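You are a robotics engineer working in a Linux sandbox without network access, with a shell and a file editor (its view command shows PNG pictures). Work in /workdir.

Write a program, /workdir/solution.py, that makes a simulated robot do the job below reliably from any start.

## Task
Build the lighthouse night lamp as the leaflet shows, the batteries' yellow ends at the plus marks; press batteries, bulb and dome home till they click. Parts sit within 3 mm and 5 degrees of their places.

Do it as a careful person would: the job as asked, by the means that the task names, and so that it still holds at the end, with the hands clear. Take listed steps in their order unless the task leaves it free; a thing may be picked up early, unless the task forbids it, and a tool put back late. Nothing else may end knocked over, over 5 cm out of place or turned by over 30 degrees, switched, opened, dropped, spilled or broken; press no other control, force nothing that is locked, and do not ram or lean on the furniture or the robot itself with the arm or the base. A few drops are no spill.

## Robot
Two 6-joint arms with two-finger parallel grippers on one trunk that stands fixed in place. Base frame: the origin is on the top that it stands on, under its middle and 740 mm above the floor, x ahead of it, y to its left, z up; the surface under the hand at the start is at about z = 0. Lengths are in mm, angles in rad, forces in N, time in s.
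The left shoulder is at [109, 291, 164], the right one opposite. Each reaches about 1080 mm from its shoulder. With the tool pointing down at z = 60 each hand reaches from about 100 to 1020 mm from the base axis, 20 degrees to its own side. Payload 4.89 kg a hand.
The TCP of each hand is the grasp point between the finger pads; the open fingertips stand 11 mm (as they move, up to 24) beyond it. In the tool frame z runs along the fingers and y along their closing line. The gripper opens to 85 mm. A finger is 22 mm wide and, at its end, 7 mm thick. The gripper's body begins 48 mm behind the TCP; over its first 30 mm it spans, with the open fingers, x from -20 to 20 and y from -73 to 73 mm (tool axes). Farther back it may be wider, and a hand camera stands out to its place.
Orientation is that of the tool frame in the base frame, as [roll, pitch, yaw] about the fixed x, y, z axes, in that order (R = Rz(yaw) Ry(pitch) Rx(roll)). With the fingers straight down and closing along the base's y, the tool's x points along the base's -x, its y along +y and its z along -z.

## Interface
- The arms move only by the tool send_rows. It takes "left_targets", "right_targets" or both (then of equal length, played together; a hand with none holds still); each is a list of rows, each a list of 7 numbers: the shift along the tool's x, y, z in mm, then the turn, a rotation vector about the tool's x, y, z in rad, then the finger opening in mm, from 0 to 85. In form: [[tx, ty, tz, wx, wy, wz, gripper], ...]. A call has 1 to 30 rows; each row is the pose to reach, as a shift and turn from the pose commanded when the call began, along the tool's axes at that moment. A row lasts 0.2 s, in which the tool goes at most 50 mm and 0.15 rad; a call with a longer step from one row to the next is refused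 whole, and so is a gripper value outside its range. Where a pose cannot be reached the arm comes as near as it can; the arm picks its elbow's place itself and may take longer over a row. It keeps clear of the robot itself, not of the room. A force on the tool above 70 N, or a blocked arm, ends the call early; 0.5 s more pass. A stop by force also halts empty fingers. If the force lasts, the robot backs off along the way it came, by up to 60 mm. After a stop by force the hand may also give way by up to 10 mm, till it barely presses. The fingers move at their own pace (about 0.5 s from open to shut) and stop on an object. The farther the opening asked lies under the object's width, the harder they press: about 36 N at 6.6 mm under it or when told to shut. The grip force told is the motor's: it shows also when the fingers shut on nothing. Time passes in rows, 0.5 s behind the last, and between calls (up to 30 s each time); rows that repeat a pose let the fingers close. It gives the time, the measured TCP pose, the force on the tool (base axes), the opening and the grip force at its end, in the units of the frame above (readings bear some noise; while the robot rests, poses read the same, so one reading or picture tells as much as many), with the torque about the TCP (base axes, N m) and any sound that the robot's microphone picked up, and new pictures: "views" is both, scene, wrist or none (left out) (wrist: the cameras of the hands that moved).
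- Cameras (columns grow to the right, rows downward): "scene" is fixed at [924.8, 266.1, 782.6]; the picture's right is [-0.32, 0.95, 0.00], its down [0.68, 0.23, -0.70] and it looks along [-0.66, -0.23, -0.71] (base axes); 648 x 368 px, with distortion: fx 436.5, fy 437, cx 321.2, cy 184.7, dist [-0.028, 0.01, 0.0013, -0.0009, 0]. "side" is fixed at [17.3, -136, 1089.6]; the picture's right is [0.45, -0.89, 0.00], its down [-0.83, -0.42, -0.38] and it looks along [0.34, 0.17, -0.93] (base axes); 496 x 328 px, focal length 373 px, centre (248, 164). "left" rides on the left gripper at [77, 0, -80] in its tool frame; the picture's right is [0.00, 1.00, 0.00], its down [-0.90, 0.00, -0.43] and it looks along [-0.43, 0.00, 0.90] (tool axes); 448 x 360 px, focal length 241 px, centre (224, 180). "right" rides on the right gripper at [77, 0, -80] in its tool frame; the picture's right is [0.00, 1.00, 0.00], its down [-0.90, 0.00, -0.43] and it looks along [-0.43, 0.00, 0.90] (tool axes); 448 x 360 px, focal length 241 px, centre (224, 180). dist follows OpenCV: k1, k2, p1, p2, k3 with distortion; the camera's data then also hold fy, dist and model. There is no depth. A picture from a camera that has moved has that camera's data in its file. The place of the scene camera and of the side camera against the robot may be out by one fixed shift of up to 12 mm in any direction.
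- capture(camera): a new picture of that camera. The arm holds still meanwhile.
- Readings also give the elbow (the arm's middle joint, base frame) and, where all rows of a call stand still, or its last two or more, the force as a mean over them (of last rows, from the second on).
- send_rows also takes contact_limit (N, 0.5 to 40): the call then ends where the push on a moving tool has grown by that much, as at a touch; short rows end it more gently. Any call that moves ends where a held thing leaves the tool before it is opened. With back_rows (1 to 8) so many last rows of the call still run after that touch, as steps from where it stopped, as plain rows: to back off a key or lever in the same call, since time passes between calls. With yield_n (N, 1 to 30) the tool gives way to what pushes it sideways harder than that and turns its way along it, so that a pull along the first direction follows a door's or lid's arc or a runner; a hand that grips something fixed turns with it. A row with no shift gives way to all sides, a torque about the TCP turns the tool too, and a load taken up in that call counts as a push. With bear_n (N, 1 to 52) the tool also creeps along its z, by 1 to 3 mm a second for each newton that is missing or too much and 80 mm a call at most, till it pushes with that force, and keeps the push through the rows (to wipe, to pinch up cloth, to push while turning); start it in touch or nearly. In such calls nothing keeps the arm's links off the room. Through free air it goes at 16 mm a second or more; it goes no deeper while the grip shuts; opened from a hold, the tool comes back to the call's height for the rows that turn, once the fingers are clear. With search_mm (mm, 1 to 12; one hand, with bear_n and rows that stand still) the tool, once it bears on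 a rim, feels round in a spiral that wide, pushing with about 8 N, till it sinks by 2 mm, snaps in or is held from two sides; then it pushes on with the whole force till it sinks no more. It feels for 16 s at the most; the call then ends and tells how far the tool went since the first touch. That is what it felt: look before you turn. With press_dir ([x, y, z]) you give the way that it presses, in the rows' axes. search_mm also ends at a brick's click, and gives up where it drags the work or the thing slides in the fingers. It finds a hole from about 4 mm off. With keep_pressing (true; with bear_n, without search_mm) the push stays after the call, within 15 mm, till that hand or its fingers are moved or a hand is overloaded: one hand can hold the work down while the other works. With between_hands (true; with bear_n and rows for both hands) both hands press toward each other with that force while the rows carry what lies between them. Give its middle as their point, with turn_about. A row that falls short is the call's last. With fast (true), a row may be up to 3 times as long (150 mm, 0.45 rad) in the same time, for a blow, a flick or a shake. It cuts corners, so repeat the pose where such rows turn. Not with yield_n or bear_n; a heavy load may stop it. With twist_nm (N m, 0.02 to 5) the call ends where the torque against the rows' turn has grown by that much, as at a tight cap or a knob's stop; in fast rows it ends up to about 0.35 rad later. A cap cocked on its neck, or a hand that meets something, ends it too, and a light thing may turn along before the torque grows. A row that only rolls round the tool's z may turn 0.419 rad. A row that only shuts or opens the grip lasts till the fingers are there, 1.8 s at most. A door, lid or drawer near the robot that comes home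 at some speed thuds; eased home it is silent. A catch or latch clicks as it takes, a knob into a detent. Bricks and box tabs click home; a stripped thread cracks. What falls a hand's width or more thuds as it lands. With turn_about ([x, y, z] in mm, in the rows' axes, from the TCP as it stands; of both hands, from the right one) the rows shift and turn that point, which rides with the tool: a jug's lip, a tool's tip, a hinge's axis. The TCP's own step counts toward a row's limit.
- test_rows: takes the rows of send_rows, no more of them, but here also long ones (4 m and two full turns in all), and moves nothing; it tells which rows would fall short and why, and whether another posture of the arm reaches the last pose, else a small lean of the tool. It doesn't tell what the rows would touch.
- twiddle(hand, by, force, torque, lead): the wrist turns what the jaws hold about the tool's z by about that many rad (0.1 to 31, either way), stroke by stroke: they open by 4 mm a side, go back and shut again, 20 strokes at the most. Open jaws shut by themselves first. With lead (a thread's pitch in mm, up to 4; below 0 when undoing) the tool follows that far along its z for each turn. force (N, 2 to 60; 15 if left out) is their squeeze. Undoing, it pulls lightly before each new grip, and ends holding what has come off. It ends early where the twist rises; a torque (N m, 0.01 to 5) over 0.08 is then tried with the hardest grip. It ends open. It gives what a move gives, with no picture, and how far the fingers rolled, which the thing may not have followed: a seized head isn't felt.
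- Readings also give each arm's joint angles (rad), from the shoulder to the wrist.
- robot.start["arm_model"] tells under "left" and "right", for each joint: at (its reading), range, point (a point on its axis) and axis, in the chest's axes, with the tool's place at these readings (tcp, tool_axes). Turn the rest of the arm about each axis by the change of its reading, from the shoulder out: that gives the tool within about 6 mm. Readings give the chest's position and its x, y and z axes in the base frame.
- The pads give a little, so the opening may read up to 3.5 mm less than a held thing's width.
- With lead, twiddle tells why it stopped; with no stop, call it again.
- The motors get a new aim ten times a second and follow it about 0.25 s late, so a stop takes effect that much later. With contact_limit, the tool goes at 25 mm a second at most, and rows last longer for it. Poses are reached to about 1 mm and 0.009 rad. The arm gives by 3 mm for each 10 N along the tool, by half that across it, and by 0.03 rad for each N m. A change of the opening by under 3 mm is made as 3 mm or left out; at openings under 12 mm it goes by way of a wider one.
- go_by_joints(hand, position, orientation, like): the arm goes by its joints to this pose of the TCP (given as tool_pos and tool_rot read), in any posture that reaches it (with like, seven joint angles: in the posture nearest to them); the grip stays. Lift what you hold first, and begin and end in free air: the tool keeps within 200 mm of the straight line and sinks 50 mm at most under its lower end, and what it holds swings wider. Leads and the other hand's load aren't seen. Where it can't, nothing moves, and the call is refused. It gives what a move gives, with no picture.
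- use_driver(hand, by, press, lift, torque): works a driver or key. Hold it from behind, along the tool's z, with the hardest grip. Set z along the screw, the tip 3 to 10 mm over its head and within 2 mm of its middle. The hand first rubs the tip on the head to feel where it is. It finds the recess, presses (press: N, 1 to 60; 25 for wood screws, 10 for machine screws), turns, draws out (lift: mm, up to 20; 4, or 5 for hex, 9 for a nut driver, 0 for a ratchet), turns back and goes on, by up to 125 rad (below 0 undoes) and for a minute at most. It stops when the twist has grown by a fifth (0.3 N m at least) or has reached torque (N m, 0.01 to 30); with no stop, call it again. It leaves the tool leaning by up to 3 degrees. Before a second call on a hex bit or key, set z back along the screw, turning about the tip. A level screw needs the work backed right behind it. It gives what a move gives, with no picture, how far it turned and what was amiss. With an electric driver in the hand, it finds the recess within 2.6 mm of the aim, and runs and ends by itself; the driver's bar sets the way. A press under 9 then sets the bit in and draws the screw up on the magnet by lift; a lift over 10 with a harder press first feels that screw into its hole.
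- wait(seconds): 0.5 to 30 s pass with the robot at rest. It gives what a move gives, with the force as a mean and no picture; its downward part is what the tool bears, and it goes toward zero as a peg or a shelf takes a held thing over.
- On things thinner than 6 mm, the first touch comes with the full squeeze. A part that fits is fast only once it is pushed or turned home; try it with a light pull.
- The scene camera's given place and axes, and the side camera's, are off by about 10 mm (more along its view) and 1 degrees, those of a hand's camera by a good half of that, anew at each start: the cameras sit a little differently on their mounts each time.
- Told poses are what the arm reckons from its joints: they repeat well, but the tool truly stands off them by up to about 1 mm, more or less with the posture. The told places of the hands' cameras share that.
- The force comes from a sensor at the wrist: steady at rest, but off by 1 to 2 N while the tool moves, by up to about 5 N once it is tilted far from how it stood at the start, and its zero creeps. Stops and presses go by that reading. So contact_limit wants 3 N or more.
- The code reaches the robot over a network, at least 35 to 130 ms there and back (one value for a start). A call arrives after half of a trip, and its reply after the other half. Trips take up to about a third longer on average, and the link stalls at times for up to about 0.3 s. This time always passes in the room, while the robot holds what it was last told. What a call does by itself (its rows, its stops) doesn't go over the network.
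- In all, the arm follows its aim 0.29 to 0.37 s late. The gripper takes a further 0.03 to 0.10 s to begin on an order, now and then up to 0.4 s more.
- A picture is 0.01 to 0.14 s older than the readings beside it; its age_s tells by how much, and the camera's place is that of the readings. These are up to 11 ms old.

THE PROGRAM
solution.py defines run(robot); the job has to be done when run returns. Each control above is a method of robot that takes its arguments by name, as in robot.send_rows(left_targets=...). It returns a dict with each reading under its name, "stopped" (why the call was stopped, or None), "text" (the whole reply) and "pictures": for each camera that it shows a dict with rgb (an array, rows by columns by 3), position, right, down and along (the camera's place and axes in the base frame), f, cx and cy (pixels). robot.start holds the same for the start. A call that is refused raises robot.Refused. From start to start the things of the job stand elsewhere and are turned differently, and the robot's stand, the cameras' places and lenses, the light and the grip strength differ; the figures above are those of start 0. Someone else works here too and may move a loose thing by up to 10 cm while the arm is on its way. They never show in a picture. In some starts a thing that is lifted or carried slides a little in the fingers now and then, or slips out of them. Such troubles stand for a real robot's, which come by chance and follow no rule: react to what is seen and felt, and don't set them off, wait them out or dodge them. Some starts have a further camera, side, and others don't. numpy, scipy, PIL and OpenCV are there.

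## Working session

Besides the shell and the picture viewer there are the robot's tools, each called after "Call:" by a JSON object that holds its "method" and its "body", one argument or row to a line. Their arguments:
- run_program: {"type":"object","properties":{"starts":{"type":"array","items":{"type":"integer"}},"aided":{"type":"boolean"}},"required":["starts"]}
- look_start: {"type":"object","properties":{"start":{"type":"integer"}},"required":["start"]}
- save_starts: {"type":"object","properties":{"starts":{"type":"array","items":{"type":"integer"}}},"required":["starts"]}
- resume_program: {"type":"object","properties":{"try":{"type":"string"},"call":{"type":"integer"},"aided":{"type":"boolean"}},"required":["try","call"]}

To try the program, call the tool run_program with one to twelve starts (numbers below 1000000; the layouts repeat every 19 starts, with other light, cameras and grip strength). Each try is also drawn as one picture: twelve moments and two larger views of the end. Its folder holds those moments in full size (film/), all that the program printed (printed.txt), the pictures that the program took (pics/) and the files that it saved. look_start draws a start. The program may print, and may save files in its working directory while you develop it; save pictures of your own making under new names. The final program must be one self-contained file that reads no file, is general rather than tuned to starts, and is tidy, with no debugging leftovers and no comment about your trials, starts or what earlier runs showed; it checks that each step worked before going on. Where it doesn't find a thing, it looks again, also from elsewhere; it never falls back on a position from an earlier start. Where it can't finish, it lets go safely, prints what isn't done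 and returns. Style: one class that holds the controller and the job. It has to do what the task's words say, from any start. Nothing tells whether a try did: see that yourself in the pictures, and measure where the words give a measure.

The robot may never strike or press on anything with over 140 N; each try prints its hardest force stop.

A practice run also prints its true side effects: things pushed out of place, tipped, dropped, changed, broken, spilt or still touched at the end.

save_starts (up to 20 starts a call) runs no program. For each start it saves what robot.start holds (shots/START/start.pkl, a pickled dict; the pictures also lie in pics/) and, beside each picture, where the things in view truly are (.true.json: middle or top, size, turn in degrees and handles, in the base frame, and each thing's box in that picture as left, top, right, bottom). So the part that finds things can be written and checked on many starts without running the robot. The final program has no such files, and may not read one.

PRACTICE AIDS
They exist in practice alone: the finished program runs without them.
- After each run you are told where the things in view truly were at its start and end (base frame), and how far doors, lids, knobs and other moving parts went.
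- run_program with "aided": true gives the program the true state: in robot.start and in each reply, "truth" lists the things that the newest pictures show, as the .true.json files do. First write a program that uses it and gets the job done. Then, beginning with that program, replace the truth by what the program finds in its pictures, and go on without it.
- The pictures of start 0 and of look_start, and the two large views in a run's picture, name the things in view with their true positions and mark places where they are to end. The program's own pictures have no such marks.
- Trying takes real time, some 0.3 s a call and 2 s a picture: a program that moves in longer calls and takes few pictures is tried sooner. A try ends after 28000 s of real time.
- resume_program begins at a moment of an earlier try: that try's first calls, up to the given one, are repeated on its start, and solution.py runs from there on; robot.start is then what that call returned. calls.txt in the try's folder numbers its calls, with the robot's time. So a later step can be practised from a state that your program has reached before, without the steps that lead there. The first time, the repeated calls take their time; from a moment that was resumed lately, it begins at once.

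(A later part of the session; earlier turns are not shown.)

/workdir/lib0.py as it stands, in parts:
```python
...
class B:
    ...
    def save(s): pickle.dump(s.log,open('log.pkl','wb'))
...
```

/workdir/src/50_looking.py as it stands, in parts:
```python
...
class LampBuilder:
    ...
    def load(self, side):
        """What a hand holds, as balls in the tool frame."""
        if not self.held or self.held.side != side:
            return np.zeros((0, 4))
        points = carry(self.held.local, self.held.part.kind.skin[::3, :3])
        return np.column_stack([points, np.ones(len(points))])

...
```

```bash
cd /workdir; sed -n 1380,1851p solution.py
```

```text
                    sight, spread = target + share[:, None] * (eye - target), 20 * (1 - share)
                    balls = np.vstack([MAST, np.column_stack([arm_at(side, joints)[1][0], ARM_RADII])])
                    if np.all((cdist(sight, balls[:, :3]) - balls[:, 3]).min(1) > spread) \
                            and all(np.all(distance_to(solid, sight) > 0.6 * spread) for solid in walls):
                        yield side, joints

    def is_shunned(self, side, tool):
        """Whether a pose is much like one that the arm could not get to."""
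        return any(np.linalg.norm(tool[:3, 3] - bad[:3, 3]) < 45 and np.linalg.norm(turn_between(tool, bad)) < 0.33
                   for other, bad in self.shunned if other == side)

    def look_at(self, target, distance, elevation, **wishes):
        """Takes a picture of a point; None if no hand can get a sight of it."""
        choices = (choice for more in ({}, {"screens": False})
                   for choice in self.vantages(np.array(target, float), distance, elevation, **{**wishes, **more}))
        for side, joints in itertools.islice(choices, 12):
            if self.travel(side, joints):
                if self.width(side) < OPEN - 5:
                    self.set_fingers(side, OPEN)
                return self.picture(side)
            self.shunned.append((side, arm_at(side, joints)[0][0]))
        return None

    # ------------------------------------------------------------------------ planning

    def berth(self, side, tool, wide, narrow, scene, bare):
        """A cost for working at a pose and leaving it upward or backward; infinite if there is no room.

        The open fingers have to clear the scene, and the shut ones the scene without the part (bare).
        """
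        ways = [tool] + [way for s in (0.15, 0.45, 1) for way in (shift(0, 0, HOVER * s) @ tool, tool @ shift(0, 0, -BACK * s))]
        joints = [joints_for(side, way) for way in ways]
        if any(q is None for q in joints) or np.abs(np.array(joints) - joints[0]).max() > 1 \
                or self.is_shunned(side, ways[-1]) or self.is_shunned(side, ways[-2]):
            return np.inf
        gap, room = clearance(side, [joints[0]] + joints[1::2], narrow, bare).min(0)
        if gap >= 1.2 and room >= -5:
            gap, room = np.minimum((gap, room), clearance(side, joints[::2], min(wide, OPEN), scene).min(0))
        return np.inf if gap < 1.2 or room < -5 else 0.15 * max(0, 4.5 - gap) + 0.1 * max(0, 14 - room)

    def plan(self, part, goals, worst=9.0, skews=(0,)):
        """The best arm, grip and goal for bringing a part into one of some poses, given as (cost, pose); or None."""
        part.frame = levelled(part.kind, part.frame)
        full = {side: self.scene(side) for side in SIDES}
        bare = {side: self.scene(side, part) for side in SIDES}
        ends, options, berths, best = {}, [], {}, Record(cost=worst, side=None)
        for grip in grips_on(part.kind, part.frame, skews):
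            key = grip.local[:3, :3].round(3).tobytes()
            if key not in ends:
                costs = [(cost + awkwardness(goal @ grip.local), k) for k, (cost, goal) in enumerate(goals)]
                ends[key] = sorted(end for end in costs if end[0] < worst)
            if ends[key]:
                options.append((grip.cost + ends[key][0][0], grip, ends[key]))
        for least, grip, endings in sorted(options, key=lambda option: option[0]):
            if least > best.cost - 0.2:
                break
            for side in SIDES:
                pick = grip_pose(part.kind, part.frame, grip)
                for opening, tightness in ((grip.span + 10, 0), (grip.span + 5, 0.5)):
                    first = grip.cost + tightness + self.berth(side, pick, opening, grip.width, full[side], bare[side])
                    if np.isfinite(first):
                        first += 0.15 * self.effort(side, joints_for(side, pick))
                        break
                for cost, k in endings:
                    if first + cost >= best.cost:
                        break
                    put = goals[k][1] @ grip.local
                    key = side, grip.width, (put.round(2) + 0.0).tobytes()
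                    if key not in berths:
                        berths[key] = self.berth(side, put, grip.width + 6, grip.width, bare[side], bare[side])
                    if np.isfinite(berths[key]):
                        cost += first + berths[key] + 0.08 * abs(joints_for(side, put) - joints_for(side, pick))[5]
                        if cost < best.cost:
                            best = Record(cost=cost, side=side, grip=grip, opening=opening, goal=goals[k][1])
        return best if best.side else None

    def free_spots(self, part, count=3):
        """Level places with room all round, for putting a part down."""
        grid = carry(self.base, [(x, y, 0) for x in range(-340, 341, 15) for y in range(-230, 111, 15)])
        reach = 0.5 * np.hypot(*np.sort(part.kind.size)[1:]) + 6
        grid[:, 2] = ground(self.base, grid)
        level = np.all([ground(self.base, grid + reach * heading(a)) == grid[:, 2] for a in np.arange(8) * np.pi / 4], 0)
        grid = grid[level & (grid[:, 2] <= BOARD_TOP)]
        walls = [solid for solid in self.obstacles(part) if top_of(solid) > BOARD_TOP + 1]
        room = np.min([distance_to(solid, grid + 8 * Z) for solid in walls], 0) - reach
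        apart = np.min([np.linalg.norm((grid - foot)[:, :2], axis=1) for foot in (0 * X, SHOULDER, SHOULDER * MIRROR["left"])], 0)
        merits = np.minimum(room, 45) + 0.5 * np.minimum(apart, 230) - 0.03 * np.linalg.norm(grid - part.frame[:3, 3], axis=1)
        chosen = []
        for k in np.argsort(-merits):
            if room[k] > 8 and len(chosen) < count and all(np.linalg.norm(grid[k] - other) > 70 for other in chosen):
                chosen.append(grid[k])
        return chosen

    def righting_cost(self, part, frame, up):
        """A cost for taking a part that lies in a pose from the side that has to come up (in its own axes)."""
        top = (frame[:3, :3] @ up) * [1, 1, 0]
        if np.linalg.norm(top) < 0.3:
            return 0.0
        along, closing = -unit(unit(top) + Z), unit(np.cross(top, Z))
        place = carry(frame, part.kind.centre) - 32 * along
        tools = [pose(np.column_stack([np.cross(line, along), line, along]), place) for line in (closing, -closing)]
        scenes = {side: self.scene(side, part) for side in SIDES}
        costs = [min(self.berth(side, tool, 40, 40, scenes[side], scenes[side]), 3) for side in SIDES for tool in tools]
        return min(costs) + 0.3 * np.mean(costs)

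    def plan_regrip(self, part, wanted):
        """A way to put a part down so that it can be taken better: as it is to sit, or else on the way there."""
        kind = part.kind
        rests = sorted(kind.rests, key=lambda rest: angle_between(rest[2, :3], wanted[2, :3]))
        tries = [(rank, rest, (0,)) for rank, rest in enumerate(rests)]
        if kind.size[2] > 1.5 * kind.size[0] and abs(part.frame[2, 2]) < 0.75:
            tries += [(rank, rest, (-0.35, 0.35, -0.7, 0.7)) for rank, rest, _ in tries if abs(rest[2, 2]) < 0.1]
        for rank, rest, skews in tries:
            # The bulb stands only in its holder, and may be let go a little above its seat there.
            in_holder = kind.name == "bulb" and rank == 0
            for spot in [carry(self.holder.frame, (HOLDER_SEAT + 2.5) * Z)] if in_holder else self.free_spots(part, 2):
                goals = []
                for spin in SPINS:
                    goal = shift(*spot) @ turn(Z * yaw_of(self.base)) @ spin @ rest
                    off = min(np.linalg.norm(turn_between(form, wanted)) for form in alike(kind, goal))
                    cost = self.righting_cost(part, goal, wanted[2, :3]) if rank else 0.4 * off
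                    goals += [(cost, form) for form in (alike(kind, goal) if abs(goal[2, 2]) < 0.99 else [goal])]
                found = self.plan(part, goals, 14.0 if any(skews) else 10.5 if rank else 7.5, skews)
                if found:
                    found.in_holder = in_holder
                    return found
        return None

    # ------------------------------------------------------------------------ handling

    def holding(self):
        """Whether the fingers still have the part between them."""
        return self.width(self.held.side) > self.opening[self.held.side] + 1.2

    def take(self, part, plan, views):
        """Grips a part and lifts it; tells whether the hand has it."""
        side, grip, kind = plan.side, plan.grip, part.kind
        ready = grip_pose(kind, part.frame, grip) @ shift(0, 0, -BACK)
        self.set_fingers(side, plan.opening)
        if not self.travel(side, joints_for(side, ready)):
            self.shunned.append((side, ready))
            return False
        view, others = self.picture(side), self.known(part)
        slack = [2, 2, 1, 0.04, 0.04, 0.04] if part.rest is None else [2, 2, 1e-3, 1e-4, 1e-4, 0.04]
        found = fit(kind.shape, part.frame, views + [view] * 2, others, slack, (5, 3, 2))
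        last = judge(kind.shape, found.frame, [view], others)
        if last.score < 0.33 and last.shown > 0.35 or misfit(kind, found.frame, part.frame).aside > 4:
            return False
        part.frame, tool = found.frame, grip_pose(kind, found.frame, grip)
        way_out = next((way for way in (HOVER * Z, -BACK * tool[:3, 2]) if self.in_reach(side, [tool, shift(*way) @ tool])), None)
        if way_out is None:
            self.shunned.append((side, ready))
            return False
        self.line(side, tool @ shift(0, 0, -BACK * 0.75))
        if not self.line(side, tool, 5, contact_limit=7):
            self.trim(side, tool)
        if np.linalg.norm(self.tool(side)[:3, 3] - tool[:3, 3]) < 2.5:
            self.set_fingers(side, grip.width - 7)
            miss = carry(inverse(self.tool(side)), tool[:3, 3])
            if grip.width - 4 < self.width(side) < grip.span + 2.5:
                local = shift(miss[0], 0, miss[2]) @ inverse(grip.local)
                self.held = Record(side=side, part=part, width=self.width(side), local=local, gripped=local,
                                   origin=tool @ inverse(grip.local))
                self.line(side, shift(*way_out) @ self.tool(side), 10)
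                return self.holding()
        self.draw_back(side, plan.opening)
        return False

    def draw_back(self, side, opening):
        self.set_fingers(side, opening)
        self.line(side, self.tool(side) @ shift(0, 0, -BACK), 12)

    def let_go(self):
        """Opens the fingers and draws the hand back."""
        held, self.held = self.held, None
        held.part.frame, held.part.rest = self.tool(held.side) @ held.local, None
        self.draw_back(held.side, held.width + 6)

    def look_held(self):
        """Sees how the part sits in the fingers; gives the view, or None if it is gone or sits badly."""
        held, kind = self.held, self.held.part.kind
        view = self.picture(held.side)
        if not self.holding():
            return None
        found = fit_in_hand(kind, view.tool @ held.gripped, view)
        held.local = inverse(view.tool) @ found.frame
        if found.slid:
            held.gripped = held.local
        view.carried = [Record(shape=kind.shape, frame=found.frame)]
        return view if found.score > (0.33 if held.part.attempts < 4 else 0.2) or found.shown < 0.3 else None

    def carry_to(self, goal):
        """Brings the held part to hover over a pose; tells whether it got there."""
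        side, hover = self.held.side, self.hold_at(goal, HOVER)
        joints = joints_for(side, hover)
        if joints is not None and self.travel(side, joints):
            return self.holding()
        if self.holding():
            self.shunned.append((side, hover))
        return False

    def hold_at(self, goal, height=0.0):
        """The tool's pose that has the held part so high over a pose."""
        return shift(0, 0, height) @ goal @ inverse(self.held.local)

    def height_over(self, goal):
        return self.tool(self.held.side)[2, 3] - self.hold_at(goal)[2, 3]

    def feel_down(self, goal):
        """Lowers the held part slowly till it touches; gives its height over a pose, or None if it meets nothing."""
        side = self.held.side
        touched = self.play(side, glide(self.tool(side), self.hold_at(goal, -10), 0.8)[1:], 0.81, contact_limit=4)
        return self.height_over(goal) if touched else None

    def set_down(self, goal):
        """Puts the held part on the table or the board; tells whether it did."""
        side = self.held.side
        if not self.carry_to(goal):
            return False
        self.look_held()
        if not self.holding() or self.line(side, self.hold_at(goal, 7), 10, contact_limit=6) and self.height_over(goal) > 14:
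            return False
        self.feel_down(goal)
        self.let_go()
        return True

    def unload(self):
        """Frees the hand after a step has failed: puts the part back, or notes that it has slipped out."""
        held, side = self.held, self.held.side
        part = held.part
        if self.holding():
            self.line(side, shift(0, 0, 25) @ self.tool(side), 8)
            level = shift(0, 0, -ground(self.base, held.origin[:3, 3])) @ held.origin
            spots = [shift(*(spot - level[:3, 3] * [1, 1, 0])) @ level for spot in self.free_spots(part)]
            for goal in [held.origin] + spots:
                if self.holding() and self.set_down(goal):
                    return
        if self.holding():
            self.line(side, shift(0, 0, -self.tool(side)[2, 3]) @ self.tool(side), 3, contact_limit=5)
            return self.let_go()
        self.held, part.frame, part.near = None, None, (self.tool(side) @ held.local)[:3, 3]
        self.draw_back(side, held.width + 6)

    # ------------------------------------------------------------------------ building

    def footing(self, part):
        """The built part that a part sits on, or else the base."""
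        for other in self.parts:
            if other.place is not None and other.kind.name == FOOTINGS.get(part.kind.name):
                return other
        return Record(shape=BASE_SHAPE, frame=self.base, place=np.eye(4))

    def aim(self, below, goal, views):
        """Shifts a goal by how far the views show what is below it off where it should be."""
        nominal = self.base @ below.place
        others = [thing for thing in self.known() if thing.shape is not below.shape]
        slack = [2, 2, 0.5, 1e-4, 1e-4, 0.01 if np.ptp(below.shape.points[:, 0]) > 70 else 1e-4]
        found = fit(below.shape, below.frame, views, others, slack, (5, 3, 2))
        return (found.frame if found.score > 0.3 else below.frame) @ inverse(nominal) @ goal

    def insert(self, below, nominal, depth, catch):
        """Sets the held part into a seat, trying round it by touch; gives the pose at which it went in, or None."""
        side = self.held.side
        views = [self.look_held() if self.carry_to(nominal) else None]
        if not views[0]:
            return None
        self.line(side, self.hold_at(self.aim(below, nominal, views), depth + 9), 10, contact_limit=6)
        for number, (ahead, aside) in enumerate(PROBES):
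            if number % 6 == 0:
                views.append(self.look_held())
                if not views[-1]:
                    return None
                goal = self.aim(below, nominal, views[:2])
            closing = unit(self.tool(side)[:3, 1] * [1, 1, 0])
            tried = shift(*(ahead * np.cross(Z, closing) + aside * closing)) @ goal
            above = self.hold_at(tried, max(depth + 3, min(self.height_over(goal), depth + 5)))
            self.line(side, above, 3)
            self.trim(side, above)
            height = self.feel_down(tried)
            if height is None or not self.holding():
                return None
            if height < (depth + catch) / 2 + 0.3 or self.heard_click:
                return tried
            self.line(side, shift(0, 0, max(3, depth + 3 - height)) @ self.tool(side), 3)
        return None

    def press(self, side, forces):
        """Pushes down harder and harder till a click is heard, and takes the push off again."""
        start = self.tool(side)
        for force in forces:
            if not self.heard_click:
                # Under load the arm strays sideways, which would drag the work along.
                over = shift(*(start - self.tool(side))[:2, 3], 0) @ self.tool(side)
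                self.send(side, [over] * 6, bear_n=force, press_dir=(-self.tool(side)[2, :3]).tolist())
        for _ in range(6):
            push = self.reading[side + "_ft_force"][2]
            if push > 4:
                self.send(side, [shift(0, 0, 0.25 * push) @ self.tool(side)])

    def press_with_tips(self, part):
        """Pushes a part that sits in its seat home with the shut fingers; tells whether it clicked."""
        middle = carry(part.frame, part.kind.centre)
        top = carry(part.frame, part.shape.points)[:, 2].max()
        options, self.heard_click = [], False
        for side, spin in itertools.product(SIDES, SPINS[::3]):
            tool = shift(middle[0], middle[1], top + fingertip(0)) @ turn(Z * yaw_of(self.base)) @ spin @ turn(Y * np.pi)
            cost = self.berth(side, tool, 0, 0, self.scene(side, part), self.scene(side, part))
            if np.isfinite(cost):
                options.append((cost + self.effort(side, joints_for(side, tool)), side, tool))
        for _, side, tool in sorted(options, key=lambda option: option[0])[:6]:
            if self.travel(side, joints_for(side, shift(0, 0, HOVER) @ tool)):
                self.set_fingers(side, 0)
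                if not self.line(side, shift(0, 0, 6) @ tool, 8, contact_limit=6):
                    self.trim(side, shift(0, 0, 6) @ tool)
                    self.line(side, shift(0, 0, -9) @ tool, 1, contact_limit=4)
                    self.press(side, (20, 32, 43, 52))
                self.line(side, shift(0, 0, HOVER) @ tool, 10)
                break
        return self.heard_click

    def sits(self, part, goal, leeway=1.0):
        """Whether a part is in its seat, though perhaps not yet pressed home."""
        kind, below = part.kind, self.footing(part)
        off = misfit(kind, part.frame, goal)
        drift = np.linalg.norm((below.frame - self.base @ below.place)[:2, 3])
        highest = max(2.4, kind.depth / 2) + (0 if part.clicked else kind.catch)
        return off.aside < 2.8 * leeway + drift and -3 * leeway < off.above < highest * leeway \
            and off.angle < (10 if kind.catch else 4) * DEG * leeway

    def look_over(self, part, views=()):
        """Looks at a part in its seat from above and from the side, and gives what the views show."""
        kind, views = part.kind, list(views)
        for elevation in (60, 35)[len(views):]:
            views += filter(None, [self.look_at(carry(part.frame, kind.centre), 110 + 0.9 * kind.size.max(), elevation * DEG,
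                                                unlike=views, without=part)])
        found = max((fit(kind.shape, shift(0, 0, raised) @ part.frame, views, self.known(part), [2, 2, 1.5, 0.03, 0.03, 0.05],
                         (5, 3, 2)) for raised in (0, kind.depth)), key=lambda f: f.score)
        if found.score > LIKELY:
            part.frame = found.frame
        return found

    def verify(self, part, goal, views=()):
        return self.look_over(part, views).score > LIKELY and self.sits(part, goal)

    def stage(self, plan):
        """Puts the held part down to take it anew; tells whether it did."""
        if not plan.in_holder:
            return self.set_down(plan.goal)
        seat = self.insert(self.holder, shift(0, 0, -2.5) @ plan.goal, 8 - HOLDER_SEAT, 1.0)
        if seat is not None:
            self.let_go()
        return seat is not None

    def seat(self, part, plan, goal):
        """Sets the held part in its place and lets go; tells whether it went in."""
        side, below = plan.side, self.footing(part)
        seat = self.insert(below, plan.goal, part.kind.depth, part.kind.catch)
        if seat is None:
            return False
        drift = (below.frame - self.base @ below.place)[:3, 3] * [1, 1, 0]
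        if part.kind.catch:
            self.press(side, (12, 22))
        elif np.linalg.norm(drift) > 0.8:
            # The seats have some play, which is used to keep the tower over its foot.
            seat = shift(*-unit(drift) * 0.9) @ seat
            self.trim(side, shift(*-unit(drift) * 0.9) @ self.tool(side))
        self.let_go()
        part.frame, part.clicked = seat @ inverse(plan.goal) @ goal, self.heard_click
        return True

    def bring(self, part, goal, views):
        """Takes a loose part to its place, or a step nearer to it; gives the arm that did so, or None."""
        forms = [(0, form) for form in alike(part.kind, goal)]
        steady = part.rest is not None or part.attempts > 6 and not self.sits(part, goal)
        part.doubtful |= part.frame[2, 2] < 0.5
        direct = self.plan(part, forms, 3.0) if steady else None
        if steady and not direct and angle_between(part.frame[2, :3], goal[2, :3]) < 0.1 and part.staged:
            direct = self.plan(part, forms)
        plan = direct or self.plan_regrip(part, goal)
        if not plan:
            plan = direct = self.plan(part, forms)
        if not plan:
            self.shunned = []
        elif self.take(part, plan, views):
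            self.heard_click, part.clicked, part.presses = False, False, 0
            if self.seat(part, plan, goal) if direct else self.stage(plan):
                part.staged = True
                return plan.side
        if self.held:
            self.unload()
            if part.frame is None and np.linalg.norm((part.near - goal[:3, 3])[:2]) < 12:
                part.frame = goal
        return None

    def mount(self, part, place):
        """Makes one attempt to get a part into its place, and notes the place if it is seen there then."""
        kind, goal = part.kind, self.base @ place
        views = self.locate(part)
        stubborn = part.presses >= 2 and not part.clicked
        if stubborn or not self.sits(part, goal):
            side = self.bring(part, goal, views)
            if side is None:
                return self.review(place)
            if stubborn and kind.name == "dome" and not self.sits(part, goal):
                return self.doubt_tube()
            if not (self.sits(part, goal) and self.verify(part, goal, [self.picture(side)])):
                return
        if kind.catch and not part.clicked:
            part.clicked, part.presses = self.press_with_tips(part), part.presses + 1
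            if not (self.verify(part, goal) and part.clicked):
                return
        way = carry(part.frame, kind.centre) - carry(goal, kind.centre)
        part.place, part.frame, part.attempts = place, shift(way[0], way[1], 0) @ goal, 0

    def doubt_tube(self):
        """The dome clicks into one end of the tube only, and the ends look alike: has the tube turned over if in doubt."""
        tube = next(part for part in self.parts if part.kind.name == "tube")
        if tube.doubtful:
            tube.frame, tube.place, tube.rest = end_over_end(tube.kind, tube.frame), None, None
        tube.doubtful = True

    def review(self, place):
        """Looks over the parts built at a place from the top down, and takes those for loose that have come off."""
        for part in self.parts[::-1]:
            if part.place is not None and np.allclose(part.place[:2, 3], place[:2, 3]):
                before, found = part.frame, self.look_over(part)
                if found.shown < 0.6 or found.score > 0.3 and self.sits(part, self.base @ part.place, 1.5):
                    part.frame = before
                    return
                part.place, part.rest = None, None

    def open_steps(self):
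        """The leaflet's steps that are not done, as (kind, place)."""
        return [(kind, place) for kind in KIT for place in kind.places if not any(part.place is place for part in self.parts)]

    def build(self):
        """Works through the leaflet, looks the lamp over, and mends what has come off."""
        self.survey()
        for _ in range(3):
            while self.open_steps():
                kind, place = self.open_steps()[0]
                spot = (self.base @ place)[:3, 3]
                part = min((part for part in self.parts if part.kind is kind and part.place is None),
                           key=lambda p: np.inf if p.frame is None else np.linalg.norm(p.frame[:3, 3] - spot))
                part.attempts, self.attempts = part.attempts + 1, self.attempts + 1
                if part.attempts > 14 or self.attempts > 80:
                    raise RuntimeError(f"the {kind.name} cannot be put in its place")
                self.mount(part, place)
            for spot in (TOWER_AT, HOUSE_AT, *PEGS):
                self.review(shift(*spot, 0))
            if not self.open_steps():
                return

    def clear_hands(self):
        """Puts down what is held and takes both arms away from the work."""
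        if self.held:
            self.unload()
        for side in SIDES:
            self.park(side)

    def work(self):
        for step in (self.build, self.clear_hands):
            try:
                step()
            except Exception as trouble:  # whatever it is, the hands are still to be freed and taken away
                print(f"Stopped: {trouble}.")
        missing = [kind.name for kind, _ in self.open_steps()]
        print(f"Not done: {', '.join(missing)}." if missing else "The lamp is built.")


def run(robot):
    LampBuilder(robot).work()
```

```bash
cd /workdir; cat > /tmp/aimsheet.py <<'E'
import sys,glob,os,json
import numpy as np
from PIL import Image, ImageDraw
# pictures whose optical axis passes close to a given height over the base area
def cams(r):
    out=[]
    for f in sorted(glob.glob(f'runs/{r}/pics/*_left.png')+glob.glob(f'runs/{r}/pics/*_right.png'),key=lambda f:int(os.path.basename(f).split('_')[0])):
        j=f[:-4]+'.json'
        if os.path.exists(j): out.append((f,json.load(open(j))))
    return out
r=sys.argv[1]
c=cams(r)
print(len(c)); print(c[-1][1])
E
python3 /tmp/aimsheet.py 024_start200
```

```text
151
{'position': [167.8, -99.1, 154.1], 'right': [0.5009, 0.8655, 0.0036], 'down': [0.4933, -0.2889, 0.8205], 'along': [0.7112, -0.4092, -0.5717], 'f': 241.2, 'cx': 224.0, 'cy': 180.0, 'age_s': 0.03}
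```

```bash
cd /workdir; cat > /tmp/aimsheet.py <<'E'
import sys,glob,os,json
import numpy as np
from PIL import Image, ImageDraw
def cams(r):
    out=[]
    for f in sorted(glob.glob(f'runs/{r}/pics/*_left.png')+glob.glob(f'runs/{r}/pics/*_right.png'),key=lambda f:int(os.path.basename(f).split('_')[0])):
        j=f[:-4]+'.json'
        if os.path.exists(j): out.append((f,json.load(open(j))))
    return out
W,H=448,360
runs=sys.argv[1:]
im=Image.new('RGB',(W*4,H*len(runs)))
for k,r in enumerate(runs):
    c=cams(r)
    pick=[c[i] for i in (-13,-11,-8,-7)]
    for m,(f,j) in enumerate(pick):
        p=Image.open(f).convert('RGB'); ImageDraw.Draw(p).text((4,4),r+' '+os.path.basename(f),fill=(255,255,0))
        im.paste(p,(m*W,k*H))
im.save('v/a.png')
E
python3 /tmp/aimsheet.py 024_start200 024_start210 024_start211
```

```text
(no output)
```

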